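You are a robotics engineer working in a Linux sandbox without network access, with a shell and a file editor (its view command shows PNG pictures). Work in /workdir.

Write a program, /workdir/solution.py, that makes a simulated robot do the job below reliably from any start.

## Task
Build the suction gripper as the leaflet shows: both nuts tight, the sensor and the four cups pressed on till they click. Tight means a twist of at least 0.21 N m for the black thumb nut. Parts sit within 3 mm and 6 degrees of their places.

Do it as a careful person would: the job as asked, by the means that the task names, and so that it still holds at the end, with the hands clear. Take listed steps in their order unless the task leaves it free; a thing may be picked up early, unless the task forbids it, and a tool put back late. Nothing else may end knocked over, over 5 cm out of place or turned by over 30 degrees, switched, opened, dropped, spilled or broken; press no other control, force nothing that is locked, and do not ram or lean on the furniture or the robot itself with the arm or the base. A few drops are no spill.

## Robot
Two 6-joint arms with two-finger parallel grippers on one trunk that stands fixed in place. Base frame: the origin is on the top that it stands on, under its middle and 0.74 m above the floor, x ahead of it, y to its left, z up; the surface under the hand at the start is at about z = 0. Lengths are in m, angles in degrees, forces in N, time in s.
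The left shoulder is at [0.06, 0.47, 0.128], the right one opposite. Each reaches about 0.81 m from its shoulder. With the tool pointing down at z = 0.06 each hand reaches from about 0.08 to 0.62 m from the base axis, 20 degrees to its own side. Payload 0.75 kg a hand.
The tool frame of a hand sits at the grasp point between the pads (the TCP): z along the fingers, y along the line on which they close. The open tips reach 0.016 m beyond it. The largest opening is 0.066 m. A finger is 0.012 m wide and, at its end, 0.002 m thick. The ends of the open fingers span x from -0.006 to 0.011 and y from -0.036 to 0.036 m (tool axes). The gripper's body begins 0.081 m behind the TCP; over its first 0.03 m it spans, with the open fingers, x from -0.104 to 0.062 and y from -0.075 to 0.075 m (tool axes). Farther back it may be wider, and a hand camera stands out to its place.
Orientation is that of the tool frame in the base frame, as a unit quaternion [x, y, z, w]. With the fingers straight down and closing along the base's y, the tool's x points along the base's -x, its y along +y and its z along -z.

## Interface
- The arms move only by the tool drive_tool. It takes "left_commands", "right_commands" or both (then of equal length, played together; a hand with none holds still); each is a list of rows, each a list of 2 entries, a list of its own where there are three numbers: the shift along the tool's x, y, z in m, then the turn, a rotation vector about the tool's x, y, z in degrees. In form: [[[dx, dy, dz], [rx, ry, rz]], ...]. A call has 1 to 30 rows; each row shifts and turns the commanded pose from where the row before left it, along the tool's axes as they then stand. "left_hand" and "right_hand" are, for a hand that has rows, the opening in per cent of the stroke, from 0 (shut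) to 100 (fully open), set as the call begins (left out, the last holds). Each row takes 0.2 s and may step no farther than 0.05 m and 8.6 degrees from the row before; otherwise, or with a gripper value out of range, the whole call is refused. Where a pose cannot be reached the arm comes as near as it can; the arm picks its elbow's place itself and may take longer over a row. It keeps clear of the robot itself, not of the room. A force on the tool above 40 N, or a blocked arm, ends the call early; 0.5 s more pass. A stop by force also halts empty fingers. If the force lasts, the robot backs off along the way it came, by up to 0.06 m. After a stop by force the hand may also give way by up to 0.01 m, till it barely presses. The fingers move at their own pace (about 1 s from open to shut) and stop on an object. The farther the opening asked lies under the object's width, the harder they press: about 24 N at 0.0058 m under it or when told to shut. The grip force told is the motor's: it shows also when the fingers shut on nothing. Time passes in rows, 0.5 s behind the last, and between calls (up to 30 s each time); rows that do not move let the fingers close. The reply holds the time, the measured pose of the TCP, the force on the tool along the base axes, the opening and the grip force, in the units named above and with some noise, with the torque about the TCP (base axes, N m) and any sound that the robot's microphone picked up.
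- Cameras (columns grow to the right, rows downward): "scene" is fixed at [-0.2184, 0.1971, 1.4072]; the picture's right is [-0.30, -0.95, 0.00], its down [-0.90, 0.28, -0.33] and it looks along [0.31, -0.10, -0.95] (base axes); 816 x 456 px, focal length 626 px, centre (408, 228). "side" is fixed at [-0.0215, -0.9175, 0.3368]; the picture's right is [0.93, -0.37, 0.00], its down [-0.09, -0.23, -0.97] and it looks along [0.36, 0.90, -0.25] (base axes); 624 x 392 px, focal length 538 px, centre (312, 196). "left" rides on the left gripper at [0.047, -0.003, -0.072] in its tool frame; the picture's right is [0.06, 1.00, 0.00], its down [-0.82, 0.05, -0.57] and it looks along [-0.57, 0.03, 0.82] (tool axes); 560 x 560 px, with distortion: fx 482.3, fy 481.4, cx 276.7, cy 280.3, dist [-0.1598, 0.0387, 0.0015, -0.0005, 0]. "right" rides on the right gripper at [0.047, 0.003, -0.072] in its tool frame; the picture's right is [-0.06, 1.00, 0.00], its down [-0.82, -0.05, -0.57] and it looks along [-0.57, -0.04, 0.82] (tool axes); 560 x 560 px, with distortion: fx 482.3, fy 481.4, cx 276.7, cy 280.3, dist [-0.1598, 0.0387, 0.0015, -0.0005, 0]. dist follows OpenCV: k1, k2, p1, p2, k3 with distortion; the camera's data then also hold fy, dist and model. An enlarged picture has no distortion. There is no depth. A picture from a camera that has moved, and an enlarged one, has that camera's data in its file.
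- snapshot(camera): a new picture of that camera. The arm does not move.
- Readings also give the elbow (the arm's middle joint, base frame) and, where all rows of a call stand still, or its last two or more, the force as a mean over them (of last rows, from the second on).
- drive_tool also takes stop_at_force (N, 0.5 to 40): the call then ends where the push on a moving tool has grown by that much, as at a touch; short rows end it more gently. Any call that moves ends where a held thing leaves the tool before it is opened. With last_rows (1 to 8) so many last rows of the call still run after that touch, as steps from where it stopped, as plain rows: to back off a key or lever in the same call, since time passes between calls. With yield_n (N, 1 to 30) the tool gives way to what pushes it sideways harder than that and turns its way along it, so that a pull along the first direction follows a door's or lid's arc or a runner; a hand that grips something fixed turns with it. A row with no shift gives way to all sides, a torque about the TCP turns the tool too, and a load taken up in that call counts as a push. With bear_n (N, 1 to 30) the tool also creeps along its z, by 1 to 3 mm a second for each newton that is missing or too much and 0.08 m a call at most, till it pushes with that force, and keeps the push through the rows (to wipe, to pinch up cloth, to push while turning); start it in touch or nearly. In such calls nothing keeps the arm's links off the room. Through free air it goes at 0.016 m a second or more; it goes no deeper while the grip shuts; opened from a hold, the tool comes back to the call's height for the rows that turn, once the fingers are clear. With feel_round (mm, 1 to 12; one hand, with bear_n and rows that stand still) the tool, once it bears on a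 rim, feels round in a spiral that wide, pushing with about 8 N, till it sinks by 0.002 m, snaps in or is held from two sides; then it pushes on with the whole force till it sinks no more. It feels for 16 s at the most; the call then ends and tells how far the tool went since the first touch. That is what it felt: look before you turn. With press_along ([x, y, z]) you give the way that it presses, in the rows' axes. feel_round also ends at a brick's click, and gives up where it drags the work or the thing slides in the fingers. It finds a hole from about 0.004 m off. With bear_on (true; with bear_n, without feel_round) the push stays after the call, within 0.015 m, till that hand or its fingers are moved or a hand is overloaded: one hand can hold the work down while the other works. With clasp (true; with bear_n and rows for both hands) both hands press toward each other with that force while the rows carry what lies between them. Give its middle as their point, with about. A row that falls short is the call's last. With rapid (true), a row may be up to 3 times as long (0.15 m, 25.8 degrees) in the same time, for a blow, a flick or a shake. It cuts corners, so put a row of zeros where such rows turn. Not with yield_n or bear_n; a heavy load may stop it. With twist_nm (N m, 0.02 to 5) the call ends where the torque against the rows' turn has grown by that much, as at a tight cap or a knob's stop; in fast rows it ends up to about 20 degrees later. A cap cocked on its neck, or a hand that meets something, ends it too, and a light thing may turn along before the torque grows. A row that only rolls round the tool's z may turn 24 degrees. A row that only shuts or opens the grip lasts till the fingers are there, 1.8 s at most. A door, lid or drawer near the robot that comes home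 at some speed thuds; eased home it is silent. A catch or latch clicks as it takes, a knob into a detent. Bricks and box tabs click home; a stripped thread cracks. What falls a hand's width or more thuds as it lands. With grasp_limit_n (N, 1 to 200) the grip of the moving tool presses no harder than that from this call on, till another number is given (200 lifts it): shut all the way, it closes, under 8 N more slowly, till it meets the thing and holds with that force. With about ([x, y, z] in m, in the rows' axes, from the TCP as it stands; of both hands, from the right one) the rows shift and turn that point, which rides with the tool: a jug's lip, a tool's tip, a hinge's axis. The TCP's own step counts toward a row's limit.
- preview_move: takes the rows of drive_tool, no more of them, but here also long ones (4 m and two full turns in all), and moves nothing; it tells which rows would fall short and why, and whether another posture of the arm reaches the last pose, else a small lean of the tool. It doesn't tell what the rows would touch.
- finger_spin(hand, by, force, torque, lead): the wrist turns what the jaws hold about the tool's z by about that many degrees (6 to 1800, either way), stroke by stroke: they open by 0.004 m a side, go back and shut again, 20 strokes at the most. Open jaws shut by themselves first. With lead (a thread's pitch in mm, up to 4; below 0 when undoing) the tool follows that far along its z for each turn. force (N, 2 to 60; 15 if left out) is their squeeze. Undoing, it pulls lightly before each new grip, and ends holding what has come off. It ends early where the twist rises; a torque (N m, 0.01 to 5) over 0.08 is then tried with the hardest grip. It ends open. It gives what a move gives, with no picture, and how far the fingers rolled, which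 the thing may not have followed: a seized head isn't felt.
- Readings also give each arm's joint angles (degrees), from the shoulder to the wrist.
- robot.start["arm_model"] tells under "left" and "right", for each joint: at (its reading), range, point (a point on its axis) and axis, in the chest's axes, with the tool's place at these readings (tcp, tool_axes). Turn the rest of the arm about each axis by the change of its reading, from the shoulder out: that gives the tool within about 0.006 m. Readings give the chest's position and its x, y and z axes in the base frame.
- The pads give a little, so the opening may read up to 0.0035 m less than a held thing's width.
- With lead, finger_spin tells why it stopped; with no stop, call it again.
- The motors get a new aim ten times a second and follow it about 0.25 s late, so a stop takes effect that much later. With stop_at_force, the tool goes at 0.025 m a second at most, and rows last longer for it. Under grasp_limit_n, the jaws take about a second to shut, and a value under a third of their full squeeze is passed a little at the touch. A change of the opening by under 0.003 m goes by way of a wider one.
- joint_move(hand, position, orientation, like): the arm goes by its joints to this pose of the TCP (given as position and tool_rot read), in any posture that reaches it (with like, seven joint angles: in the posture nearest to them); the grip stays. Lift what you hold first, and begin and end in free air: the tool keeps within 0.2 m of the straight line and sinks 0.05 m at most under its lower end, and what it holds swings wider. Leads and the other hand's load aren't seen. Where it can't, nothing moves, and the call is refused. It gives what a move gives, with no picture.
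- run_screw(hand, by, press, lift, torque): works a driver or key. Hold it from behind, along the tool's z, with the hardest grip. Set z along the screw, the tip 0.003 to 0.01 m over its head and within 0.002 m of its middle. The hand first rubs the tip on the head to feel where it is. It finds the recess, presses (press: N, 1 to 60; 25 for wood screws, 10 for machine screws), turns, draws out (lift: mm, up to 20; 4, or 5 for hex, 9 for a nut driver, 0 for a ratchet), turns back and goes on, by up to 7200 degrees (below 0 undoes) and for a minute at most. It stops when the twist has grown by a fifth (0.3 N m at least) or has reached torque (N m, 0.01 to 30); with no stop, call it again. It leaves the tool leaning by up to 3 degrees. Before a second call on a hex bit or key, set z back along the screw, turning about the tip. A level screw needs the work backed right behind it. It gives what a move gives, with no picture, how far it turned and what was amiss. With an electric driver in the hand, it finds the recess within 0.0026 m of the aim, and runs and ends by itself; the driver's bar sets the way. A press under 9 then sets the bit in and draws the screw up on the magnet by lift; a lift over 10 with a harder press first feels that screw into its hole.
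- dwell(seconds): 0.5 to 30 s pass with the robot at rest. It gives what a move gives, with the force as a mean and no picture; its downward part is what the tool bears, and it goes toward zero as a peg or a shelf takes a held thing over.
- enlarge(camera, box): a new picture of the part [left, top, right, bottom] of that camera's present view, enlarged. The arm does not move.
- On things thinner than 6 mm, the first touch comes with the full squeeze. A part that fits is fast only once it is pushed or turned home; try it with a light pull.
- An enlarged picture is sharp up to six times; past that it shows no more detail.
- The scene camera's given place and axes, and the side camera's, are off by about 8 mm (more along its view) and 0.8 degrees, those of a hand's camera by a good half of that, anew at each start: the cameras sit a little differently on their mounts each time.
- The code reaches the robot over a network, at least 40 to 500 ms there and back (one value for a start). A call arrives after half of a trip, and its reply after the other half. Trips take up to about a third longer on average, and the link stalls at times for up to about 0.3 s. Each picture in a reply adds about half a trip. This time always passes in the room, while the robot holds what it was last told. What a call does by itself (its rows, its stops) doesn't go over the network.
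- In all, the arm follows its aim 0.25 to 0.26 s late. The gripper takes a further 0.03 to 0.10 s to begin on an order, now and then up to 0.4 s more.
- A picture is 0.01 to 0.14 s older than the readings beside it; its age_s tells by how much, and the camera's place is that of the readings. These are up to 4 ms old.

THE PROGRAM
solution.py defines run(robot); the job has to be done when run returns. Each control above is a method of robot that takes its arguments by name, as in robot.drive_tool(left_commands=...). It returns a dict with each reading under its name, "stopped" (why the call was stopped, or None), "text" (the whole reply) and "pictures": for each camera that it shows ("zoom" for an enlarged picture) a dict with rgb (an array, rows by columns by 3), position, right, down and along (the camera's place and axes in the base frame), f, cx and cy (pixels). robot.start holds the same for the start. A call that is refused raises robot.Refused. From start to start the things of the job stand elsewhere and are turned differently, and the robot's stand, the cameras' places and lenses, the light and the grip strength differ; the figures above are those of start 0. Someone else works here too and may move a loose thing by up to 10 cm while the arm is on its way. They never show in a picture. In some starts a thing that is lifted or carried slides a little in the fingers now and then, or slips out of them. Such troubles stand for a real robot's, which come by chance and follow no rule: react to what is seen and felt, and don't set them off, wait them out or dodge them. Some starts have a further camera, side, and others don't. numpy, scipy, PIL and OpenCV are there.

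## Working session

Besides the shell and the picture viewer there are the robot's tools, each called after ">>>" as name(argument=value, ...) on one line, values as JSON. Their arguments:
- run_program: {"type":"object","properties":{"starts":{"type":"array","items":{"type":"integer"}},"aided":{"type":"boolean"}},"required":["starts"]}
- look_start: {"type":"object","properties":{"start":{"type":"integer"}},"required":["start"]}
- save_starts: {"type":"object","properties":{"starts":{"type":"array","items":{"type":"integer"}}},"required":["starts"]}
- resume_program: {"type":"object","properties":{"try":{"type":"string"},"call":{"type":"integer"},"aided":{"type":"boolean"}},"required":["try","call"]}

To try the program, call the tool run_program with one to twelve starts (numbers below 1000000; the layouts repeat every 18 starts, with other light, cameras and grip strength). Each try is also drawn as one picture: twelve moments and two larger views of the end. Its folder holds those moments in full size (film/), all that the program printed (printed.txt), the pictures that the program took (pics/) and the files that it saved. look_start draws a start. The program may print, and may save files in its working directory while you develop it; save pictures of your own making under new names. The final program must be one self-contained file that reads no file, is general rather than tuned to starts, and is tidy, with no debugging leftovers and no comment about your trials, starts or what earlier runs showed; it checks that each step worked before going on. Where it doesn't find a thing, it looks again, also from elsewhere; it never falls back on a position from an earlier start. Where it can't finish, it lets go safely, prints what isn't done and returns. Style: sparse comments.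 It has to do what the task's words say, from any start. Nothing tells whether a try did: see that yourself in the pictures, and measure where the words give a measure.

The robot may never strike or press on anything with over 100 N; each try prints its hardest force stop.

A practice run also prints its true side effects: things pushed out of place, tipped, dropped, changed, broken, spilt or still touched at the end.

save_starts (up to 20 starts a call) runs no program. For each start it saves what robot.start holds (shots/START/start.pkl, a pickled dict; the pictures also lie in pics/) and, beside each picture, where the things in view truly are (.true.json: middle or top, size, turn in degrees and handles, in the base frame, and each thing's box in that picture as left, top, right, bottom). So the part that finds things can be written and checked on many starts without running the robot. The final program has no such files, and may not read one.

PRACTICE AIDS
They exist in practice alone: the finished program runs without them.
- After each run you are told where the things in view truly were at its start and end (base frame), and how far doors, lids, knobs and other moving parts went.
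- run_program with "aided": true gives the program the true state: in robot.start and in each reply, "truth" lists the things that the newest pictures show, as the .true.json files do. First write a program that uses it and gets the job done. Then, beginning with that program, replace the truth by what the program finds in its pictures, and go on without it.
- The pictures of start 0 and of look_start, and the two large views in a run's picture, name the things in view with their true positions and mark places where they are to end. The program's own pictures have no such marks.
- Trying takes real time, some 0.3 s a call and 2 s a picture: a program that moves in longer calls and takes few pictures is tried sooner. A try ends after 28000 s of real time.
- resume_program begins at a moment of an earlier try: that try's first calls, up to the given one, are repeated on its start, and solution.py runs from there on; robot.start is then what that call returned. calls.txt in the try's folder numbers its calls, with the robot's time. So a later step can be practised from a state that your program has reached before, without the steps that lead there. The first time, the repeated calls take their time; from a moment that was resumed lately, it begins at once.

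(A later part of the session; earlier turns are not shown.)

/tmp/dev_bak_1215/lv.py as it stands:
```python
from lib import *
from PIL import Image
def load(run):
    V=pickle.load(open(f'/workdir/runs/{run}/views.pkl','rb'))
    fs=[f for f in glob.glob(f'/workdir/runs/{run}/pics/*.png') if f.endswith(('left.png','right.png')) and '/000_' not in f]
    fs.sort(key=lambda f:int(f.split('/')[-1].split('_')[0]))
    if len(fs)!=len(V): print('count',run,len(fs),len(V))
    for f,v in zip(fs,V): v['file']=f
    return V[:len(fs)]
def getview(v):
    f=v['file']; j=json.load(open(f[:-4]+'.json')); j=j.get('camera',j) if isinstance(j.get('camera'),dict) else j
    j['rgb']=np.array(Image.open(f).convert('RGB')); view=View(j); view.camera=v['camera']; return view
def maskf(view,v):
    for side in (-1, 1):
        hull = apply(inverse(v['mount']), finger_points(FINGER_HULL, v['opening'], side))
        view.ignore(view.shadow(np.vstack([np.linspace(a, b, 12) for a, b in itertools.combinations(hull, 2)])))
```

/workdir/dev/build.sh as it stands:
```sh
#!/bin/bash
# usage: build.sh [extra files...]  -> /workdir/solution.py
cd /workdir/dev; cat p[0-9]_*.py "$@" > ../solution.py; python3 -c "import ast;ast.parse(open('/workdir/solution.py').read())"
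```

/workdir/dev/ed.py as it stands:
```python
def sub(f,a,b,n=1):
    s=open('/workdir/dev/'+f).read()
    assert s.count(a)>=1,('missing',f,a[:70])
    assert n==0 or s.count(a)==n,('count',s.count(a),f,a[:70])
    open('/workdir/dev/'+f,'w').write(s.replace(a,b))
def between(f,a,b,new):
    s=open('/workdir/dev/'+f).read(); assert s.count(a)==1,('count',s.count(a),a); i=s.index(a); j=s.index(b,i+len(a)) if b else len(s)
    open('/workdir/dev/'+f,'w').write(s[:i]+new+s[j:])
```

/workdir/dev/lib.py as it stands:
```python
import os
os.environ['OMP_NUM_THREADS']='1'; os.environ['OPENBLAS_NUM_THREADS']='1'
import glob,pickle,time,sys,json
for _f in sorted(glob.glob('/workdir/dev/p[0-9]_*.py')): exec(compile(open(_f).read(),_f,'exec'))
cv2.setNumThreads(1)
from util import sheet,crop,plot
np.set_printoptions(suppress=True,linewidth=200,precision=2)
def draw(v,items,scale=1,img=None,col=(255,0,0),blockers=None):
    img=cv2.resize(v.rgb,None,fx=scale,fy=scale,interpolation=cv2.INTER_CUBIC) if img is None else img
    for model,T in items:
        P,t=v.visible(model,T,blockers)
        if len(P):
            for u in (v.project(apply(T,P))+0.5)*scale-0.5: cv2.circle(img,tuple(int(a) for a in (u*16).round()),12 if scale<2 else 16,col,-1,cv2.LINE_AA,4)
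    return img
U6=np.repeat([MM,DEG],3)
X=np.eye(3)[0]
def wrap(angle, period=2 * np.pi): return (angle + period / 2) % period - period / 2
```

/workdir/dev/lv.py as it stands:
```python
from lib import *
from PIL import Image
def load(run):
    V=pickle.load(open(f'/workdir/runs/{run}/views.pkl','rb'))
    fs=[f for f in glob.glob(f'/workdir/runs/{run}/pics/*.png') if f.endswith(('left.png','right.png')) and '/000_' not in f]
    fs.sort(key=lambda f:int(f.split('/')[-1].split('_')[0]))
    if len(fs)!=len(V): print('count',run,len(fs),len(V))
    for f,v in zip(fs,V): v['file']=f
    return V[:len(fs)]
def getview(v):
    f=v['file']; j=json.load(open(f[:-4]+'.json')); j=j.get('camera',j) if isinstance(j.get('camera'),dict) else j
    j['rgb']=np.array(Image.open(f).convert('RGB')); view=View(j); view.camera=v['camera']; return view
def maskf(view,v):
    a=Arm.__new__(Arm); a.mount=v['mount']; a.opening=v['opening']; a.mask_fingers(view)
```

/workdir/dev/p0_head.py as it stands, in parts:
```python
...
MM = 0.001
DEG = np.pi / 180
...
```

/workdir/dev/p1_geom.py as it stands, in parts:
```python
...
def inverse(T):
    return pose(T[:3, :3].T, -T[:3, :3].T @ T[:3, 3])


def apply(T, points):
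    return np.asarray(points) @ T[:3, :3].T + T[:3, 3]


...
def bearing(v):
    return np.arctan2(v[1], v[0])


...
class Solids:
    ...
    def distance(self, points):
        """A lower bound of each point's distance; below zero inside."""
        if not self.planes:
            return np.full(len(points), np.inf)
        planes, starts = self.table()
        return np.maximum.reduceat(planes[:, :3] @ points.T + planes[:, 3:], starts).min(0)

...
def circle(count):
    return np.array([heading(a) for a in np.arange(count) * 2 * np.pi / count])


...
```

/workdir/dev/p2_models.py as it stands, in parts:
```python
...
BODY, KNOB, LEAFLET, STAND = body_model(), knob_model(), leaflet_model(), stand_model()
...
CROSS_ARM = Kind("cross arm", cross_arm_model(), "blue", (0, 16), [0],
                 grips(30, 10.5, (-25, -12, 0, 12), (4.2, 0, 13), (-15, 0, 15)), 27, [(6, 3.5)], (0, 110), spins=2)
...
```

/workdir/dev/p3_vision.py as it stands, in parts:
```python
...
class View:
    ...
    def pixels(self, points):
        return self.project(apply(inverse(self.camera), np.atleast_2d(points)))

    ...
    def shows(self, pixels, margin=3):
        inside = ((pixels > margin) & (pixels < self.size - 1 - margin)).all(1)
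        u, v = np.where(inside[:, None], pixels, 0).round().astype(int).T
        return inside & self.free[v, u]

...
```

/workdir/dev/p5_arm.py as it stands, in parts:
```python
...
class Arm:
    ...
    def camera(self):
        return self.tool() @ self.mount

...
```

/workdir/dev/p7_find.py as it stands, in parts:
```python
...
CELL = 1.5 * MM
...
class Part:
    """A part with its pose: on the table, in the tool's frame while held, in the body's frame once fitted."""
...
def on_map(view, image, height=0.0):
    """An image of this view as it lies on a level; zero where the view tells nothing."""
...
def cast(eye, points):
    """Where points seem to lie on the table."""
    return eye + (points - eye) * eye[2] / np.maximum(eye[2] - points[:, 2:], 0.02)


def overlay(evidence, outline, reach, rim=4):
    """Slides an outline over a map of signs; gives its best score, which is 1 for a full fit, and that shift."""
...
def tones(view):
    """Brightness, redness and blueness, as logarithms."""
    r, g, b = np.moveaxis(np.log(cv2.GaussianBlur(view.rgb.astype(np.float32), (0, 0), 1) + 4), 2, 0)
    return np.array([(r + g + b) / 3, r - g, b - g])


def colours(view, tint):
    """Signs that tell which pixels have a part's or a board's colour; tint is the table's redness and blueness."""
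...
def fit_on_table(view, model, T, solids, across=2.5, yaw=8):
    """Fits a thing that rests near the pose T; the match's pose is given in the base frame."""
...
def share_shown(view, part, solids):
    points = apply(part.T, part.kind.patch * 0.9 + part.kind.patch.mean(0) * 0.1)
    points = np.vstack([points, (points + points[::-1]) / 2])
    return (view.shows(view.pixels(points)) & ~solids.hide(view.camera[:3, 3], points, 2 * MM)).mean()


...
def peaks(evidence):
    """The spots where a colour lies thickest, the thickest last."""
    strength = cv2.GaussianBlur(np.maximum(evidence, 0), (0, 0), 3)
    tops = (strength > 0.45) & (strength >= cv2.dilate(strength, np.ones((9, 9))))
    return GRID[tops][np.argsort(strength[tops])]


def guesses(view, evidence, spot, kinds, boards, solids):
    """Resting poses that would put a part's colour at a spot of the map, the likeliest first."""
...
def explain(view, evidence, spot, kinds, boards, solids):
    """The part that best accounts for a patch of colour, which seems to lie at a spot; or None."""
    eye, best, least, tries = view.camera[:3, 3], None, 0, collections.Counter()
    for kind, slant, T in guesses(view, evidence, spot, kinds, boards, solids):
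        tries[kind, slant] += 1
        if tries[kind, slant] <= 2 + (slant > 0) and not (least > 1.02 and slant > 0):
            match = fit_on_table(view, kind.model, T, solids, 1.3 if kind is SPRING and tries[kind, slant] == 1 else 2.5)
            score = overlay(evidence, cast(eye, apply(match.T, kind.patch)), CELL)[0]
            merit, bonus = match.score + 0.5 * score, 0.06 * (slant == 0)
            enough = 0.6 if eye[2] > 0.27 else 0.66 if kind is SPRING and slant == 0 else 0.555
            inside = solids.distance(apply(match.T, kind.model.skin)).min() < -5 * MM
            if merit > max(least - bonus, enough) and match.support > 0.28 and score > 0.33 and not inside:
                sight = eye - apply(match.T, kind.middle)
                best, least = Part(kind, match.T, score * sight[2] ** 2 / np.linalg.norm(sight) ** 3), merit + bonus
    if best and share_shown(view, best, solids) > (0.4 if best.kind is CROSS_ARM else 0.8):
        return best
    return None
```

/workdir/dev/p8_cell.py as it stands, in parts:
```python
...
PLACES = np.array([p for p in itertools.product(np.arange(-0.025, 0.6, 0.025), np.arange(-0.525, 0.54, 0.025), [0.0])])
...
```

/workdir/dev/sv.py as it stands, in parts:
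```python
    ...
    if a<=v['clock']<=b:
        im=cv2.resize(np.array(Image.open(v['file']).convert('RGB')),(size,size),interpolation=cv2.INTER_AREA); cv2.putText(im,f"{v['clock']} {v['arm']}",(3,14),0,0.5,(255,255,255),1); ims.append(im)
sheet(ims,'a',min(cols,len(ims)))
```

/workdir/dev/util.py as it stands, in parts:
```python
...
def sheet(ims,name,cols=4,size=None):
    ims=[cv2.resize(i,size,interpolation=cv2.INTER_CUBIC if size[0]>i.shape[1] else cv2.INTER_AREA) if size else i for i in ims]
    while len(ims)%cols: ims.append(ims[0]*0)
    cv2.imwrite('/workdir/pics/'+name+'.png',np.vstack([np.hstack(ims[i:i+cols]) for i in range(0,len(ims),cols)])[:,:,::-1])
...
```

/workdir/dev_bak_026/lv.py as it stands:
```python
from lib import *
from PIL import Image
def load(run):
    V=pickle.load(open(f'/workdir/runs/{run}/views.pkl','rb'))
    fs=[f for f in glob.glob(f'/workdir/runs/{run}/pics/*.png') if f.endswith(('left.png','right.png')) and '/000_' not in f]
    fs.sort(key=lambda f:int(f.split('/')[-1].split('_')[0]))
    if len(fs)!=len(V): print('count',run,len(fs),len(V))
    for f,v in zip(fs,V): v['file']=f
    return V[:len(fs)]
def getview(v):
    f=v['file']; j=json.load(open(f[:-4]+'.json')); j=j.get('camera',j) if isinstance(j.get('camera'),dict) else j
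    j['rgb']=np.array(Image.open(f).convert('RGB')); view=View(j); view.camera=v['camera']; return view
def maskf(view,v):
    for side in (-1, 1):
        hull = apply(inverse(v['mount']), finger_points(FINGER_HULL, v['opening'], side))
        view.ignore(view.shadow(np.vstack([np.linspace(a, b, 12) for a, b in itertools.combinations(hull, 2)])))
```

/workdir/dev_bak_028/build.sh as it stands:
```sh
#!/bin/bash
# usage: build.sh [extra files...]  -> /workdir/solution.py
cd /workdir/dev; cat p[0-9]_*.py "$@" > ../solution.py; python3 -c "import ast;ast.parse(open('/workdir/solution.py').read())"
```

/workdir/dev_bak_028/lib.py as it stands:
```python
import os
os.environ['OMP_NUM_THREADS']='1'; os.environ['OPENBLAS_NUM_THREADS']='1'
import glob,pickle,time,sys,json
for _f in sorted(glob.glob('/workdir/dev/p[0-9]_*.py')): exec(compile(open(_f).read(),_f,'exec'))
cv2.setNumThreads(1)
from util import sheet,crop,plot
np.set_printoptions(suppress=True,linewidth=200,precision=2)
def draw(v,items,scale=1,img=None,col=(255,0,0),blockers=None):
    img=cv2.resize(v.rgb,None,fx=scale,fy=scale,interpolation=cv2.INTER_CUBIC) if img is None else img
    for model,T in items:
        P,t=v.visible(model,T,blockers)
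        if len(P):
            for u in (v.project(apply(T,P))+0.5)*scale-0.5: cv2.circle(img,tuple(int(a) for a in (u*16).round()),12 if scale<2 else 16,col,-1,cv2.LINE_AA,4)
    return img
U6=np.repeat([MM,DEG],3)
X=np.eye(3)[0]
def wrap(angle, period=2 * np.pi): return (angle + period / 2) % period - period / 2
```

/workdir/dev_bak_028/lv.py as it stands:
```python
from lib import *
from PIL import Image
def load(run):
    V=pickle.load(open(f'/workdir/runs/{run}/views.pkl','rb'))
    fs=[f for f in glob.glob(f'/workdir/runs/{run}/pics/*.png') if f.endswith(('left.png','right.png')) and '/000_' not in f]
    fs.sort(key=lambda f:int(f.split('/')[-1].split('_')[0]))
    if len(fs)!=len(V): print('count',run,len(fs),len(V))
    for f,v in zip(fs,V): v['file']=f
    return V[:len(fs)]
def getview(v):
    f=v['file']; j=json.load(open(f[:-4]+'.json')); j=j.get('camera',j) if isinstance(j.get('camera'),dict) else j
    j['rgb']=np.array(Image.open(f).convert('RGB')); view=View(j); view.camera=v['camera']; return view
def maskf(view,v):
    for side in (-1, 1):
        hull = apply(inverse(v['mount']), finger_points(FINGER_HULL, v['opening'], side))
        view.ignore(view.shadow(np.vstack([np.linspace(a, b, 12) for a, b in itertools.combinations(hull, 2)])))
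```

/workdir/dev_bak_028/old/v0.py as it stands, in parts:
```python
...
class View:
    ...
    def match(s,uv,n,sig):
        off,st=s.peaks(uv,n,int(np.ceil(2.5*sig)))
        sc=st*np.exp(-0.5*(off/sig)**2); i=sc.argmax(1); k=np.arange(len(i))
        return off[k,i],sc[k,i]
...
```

```bash
cd /workdir/dev; cat > t29.py <<'EOF'
from lv import *
run=sys.argv[1]; P=np.array([float(a) for a in sys.argv[2].split(',')])*MM
ims=[]
for v in load(run):
    view=getview(v); maskf(view,v)
    if view.shows(view.pixels(P),0)[0] and apply(inverse(view.camera),P)[2]>0.05:
        im=view.rgb.copy(); cv2.circle(im,tuple(int(a) for a in view.pixels(P)[0]),5,(255,0,0),1)
        im=cv2.resize(im,(380,380),interpolation=cv2.INTER_AREA); cv2.putText(im,f"{v['clock']} {v['arm']}",(3,14),0,0.5,(255,0,0),1); ims.append(im)
print(len(ims)); sheet(ims[:8],'a',min(4,len(ims)))
EOF
python3 t29.py 031_start100 240,500,16
```

```text
5
```

View /workdir/pics/a.png

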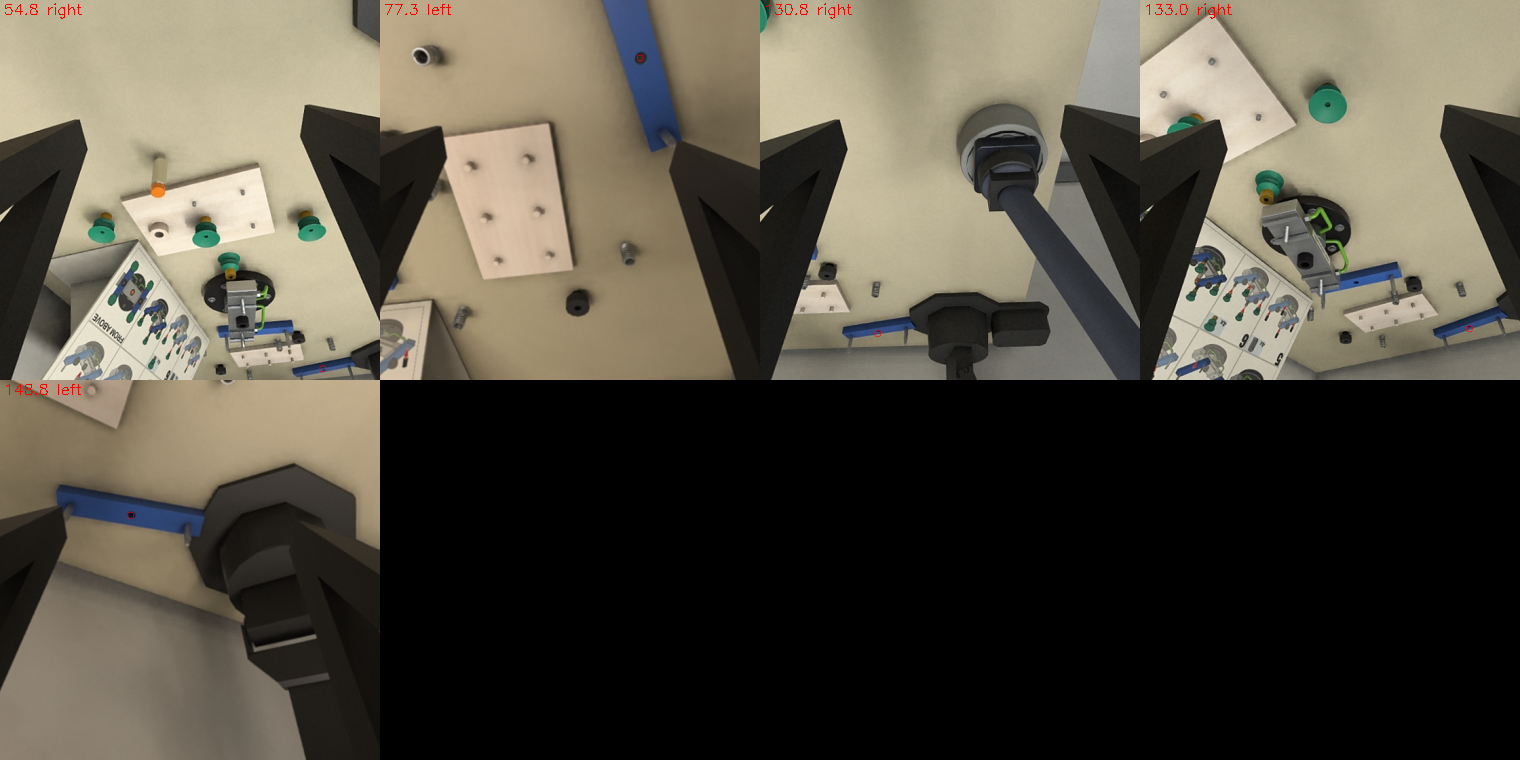

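```bash
cd /workdir/dev; grep -n "STAND" -B1 -A3 p2_models.py | head -30; grep -n "def stand_model" -A16 p2_models.py; cat > t30.py <<'EOF'
from lv import *
np.set_printoptions(suppress=True,linewidth=200,precision=1)
V=load('031_start100')
tones_=[]
for v in V:
    if v['arm']=='left' and v['clock'] in (77.3,148.8):
        view=getview(v); maskf(view,v)
        px=view.pixels(PLACES); s=view.shows(px); c,r=px[s].astype(int).T
        tint=np.median(tones(view)[1:,r,c],1)
        signs=colours(view,tint); ev=on_map(view,signs['blue']); solids=STAND.solids
        sp=peaks(ev); print(v['clock'],tint,view.camera[:3,3]/MM,len(sp))
        for spot in sp[-3:]:
            g=guesses(view,ev,spot,[CROSS_ARM],[],solids); print(' spot',spot/MM,len(g))
            for kind,slant,T in g[:2]:
                m=fit_on_table(view,kind.model,T,solids,2.5)
                sc=overlay(ev,cast(view.camera[:3,3],apply(m.T,kind.patch)),CELL)[0]
                print('   ',T[:3,3]/MM,round(bearing(T[:3,0])/DEG),'->',m.T[:3,3]/MM,round(bearing(m.T[:3,0])/DEG),'sup %.2f score %.2f merit %.2f inside %.1f share %.2f'%(m.support,sc,m.score+.5*sc,solids.distance(apply(m.T,kind.model.skin)).min()/MM,share_shown(view,Part(kind,m.T),solids)))
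EOF
python3 t30.py
```

```text
142-BOARD = 12 * MM
143:BODY, KNOB, LEAFLET, STAND = body_model(), knob_model(), leaflet_model(), stand_model()
144-SPRING_BOARD = board_model(180, 110, [(x, y, 4, 24) for x in (-60, 0, 60) for y in (-30, 30)])
145-CUP_BOARD = board_model(200, 140, [(x, y, 3, 24) for x in (-70, 0) for y in (-37.5, 37.5)] + [(70, 0, 13, 26)])
146-HOLDER = np.vstack([15 * circle(12) + (70, 0, z) for z in (12, 26)]) * MM
87:def stand_model():
88-    """The camera's pole and the feet of both arms."""
89-    m = Model(10, 12)
90-    m.lathe([(54, 0), (54, 95), (32, 100), (32, 600)])
91-    for side in (-1, 1):
92-        m.lathe([(105, 0), (105, 22), (55, 22), (55, 170)], 60, 470 * side)
93-    return m
94-
95-
96-Grip = collections.namedtuple("Grip", "G point width angle cost")
97-
98-
99-def grips(width, height, angles, pad=(4.5, 0, 12.5), slides=(0,)):
100-    """Pinches a part at a height, the tool at these angles to its axis; G is the part's pose in the tool's frame."""
101-    found = []
102-    for angle, slide in itertools.product(angles, slides):
103-        R = tool_frame(0, angle * DEG)
77.3 [ 0.1 -0.2] [200.2 442.2 307.8] 3
 spot [219.  497.5   0. ] 2
    [240.4 499.    0. ] 18 -> [240.  501.4  -0.2] 15 sup 0.57 score 0.63 merit 0.87 inside -7.6 share 0.75
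    [240.4 503.4   0. ] 9 -> [240.1 501.5  -0.3] 15 sup 0.58 score 0.63 merit 0.87 inside -7.5 share 0.75
 spot [265.5 509.5   0. ] 2
    [239. 499.   0.] 18 -> [240.  501.4  -0.1] 15 sup 0.58 score 0.63 merit 0.87 inside -7.6 share 0.75
    [239.  503.4   0. ] 9 -> [240.  501.4  -0.2] 15 sup 0.58 score 0.63 merit 0.87 inside -7.6 share 0.75
 spot [289.5 515.5   0. ] 2
    [239. 499.   0.] 18 -> [240.  501.4  -0.1] 15 sup 0.58 score 0.63 merit 0.87 inside -7.6 share 0.75
    [239.  503.4   0. ] 9 -> [240.  501.4  -0.2] 15 sup 0.58 score 0.63 merit 0.87 inside -7.6 share 0.75
148.8 [ 0.1 -0.2] [268.2 276.8 341.5] 4
 spot [283.5 517.    0. ] 2
    [239.2 499.7   0. ] 18 -> [239.8 499.7  -0.2] 15 sup 0.63 score 0.85 merit 1.06 inside -7.9 share 0.94
    [237.7 498.2   0. ] 9 -> [239.8 499.7  -0.1] 15 sup 0.63 score 0.85 merit 1.05 inside -7.9 share 0.94
 spot [265.5 512.5   0. ] 2
    [239.2 499.7   0. ] 18 -> [239.8 499.7  -0.2] 15 sup 0.63 score 0.85 merit 1.06 inside -7.9 share 0.94
    [239.2 498.2   0. ] 9 -> [239.8 499.7  -0.2] 15 sup 0.63 score 0.85 merit 1.06 inside -7.9 share 0.94
 spot [229.5 503.5   0. ] 2
    [239.2 499.7   0. ] 18 -> [239.8 499.7  -0.2] 15 sup 0.63 score 0.85 merit 1.06 inside -7.9 share 0.94
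    [239.2 499.7   0. ] 9 -> [239.8 499.8  -0.3] 15 sup 0.63 score 0.85 merit 1.06 inside -7.9 share 0.94
```

```bash
cd /workdir/dev; python3 - <<'EOF'
from ed import *
sub('p7_find.py',"inside = solids.distance(apply(match.T, kind.model.skin)).min() < -5 * MM","inside = kind is not CROSS_ARM and solids.distance(apply(match.T, kind.model.skin)).min() < -5 * MM")
EOF
grep -c "inside" ../dev_bak_028/p7_find.py; ./build.sh d_log.py; python3 -c "print([(s,s%18) for s in range(111,123)])"
```

```text
7
[(111, 3), (112, 4), (113, 5), (114, 6), (115, 7), (116, 8), (117, 9), (118, 10), (119, 11), (120, 12), (121, 13), (122, 14)]
```

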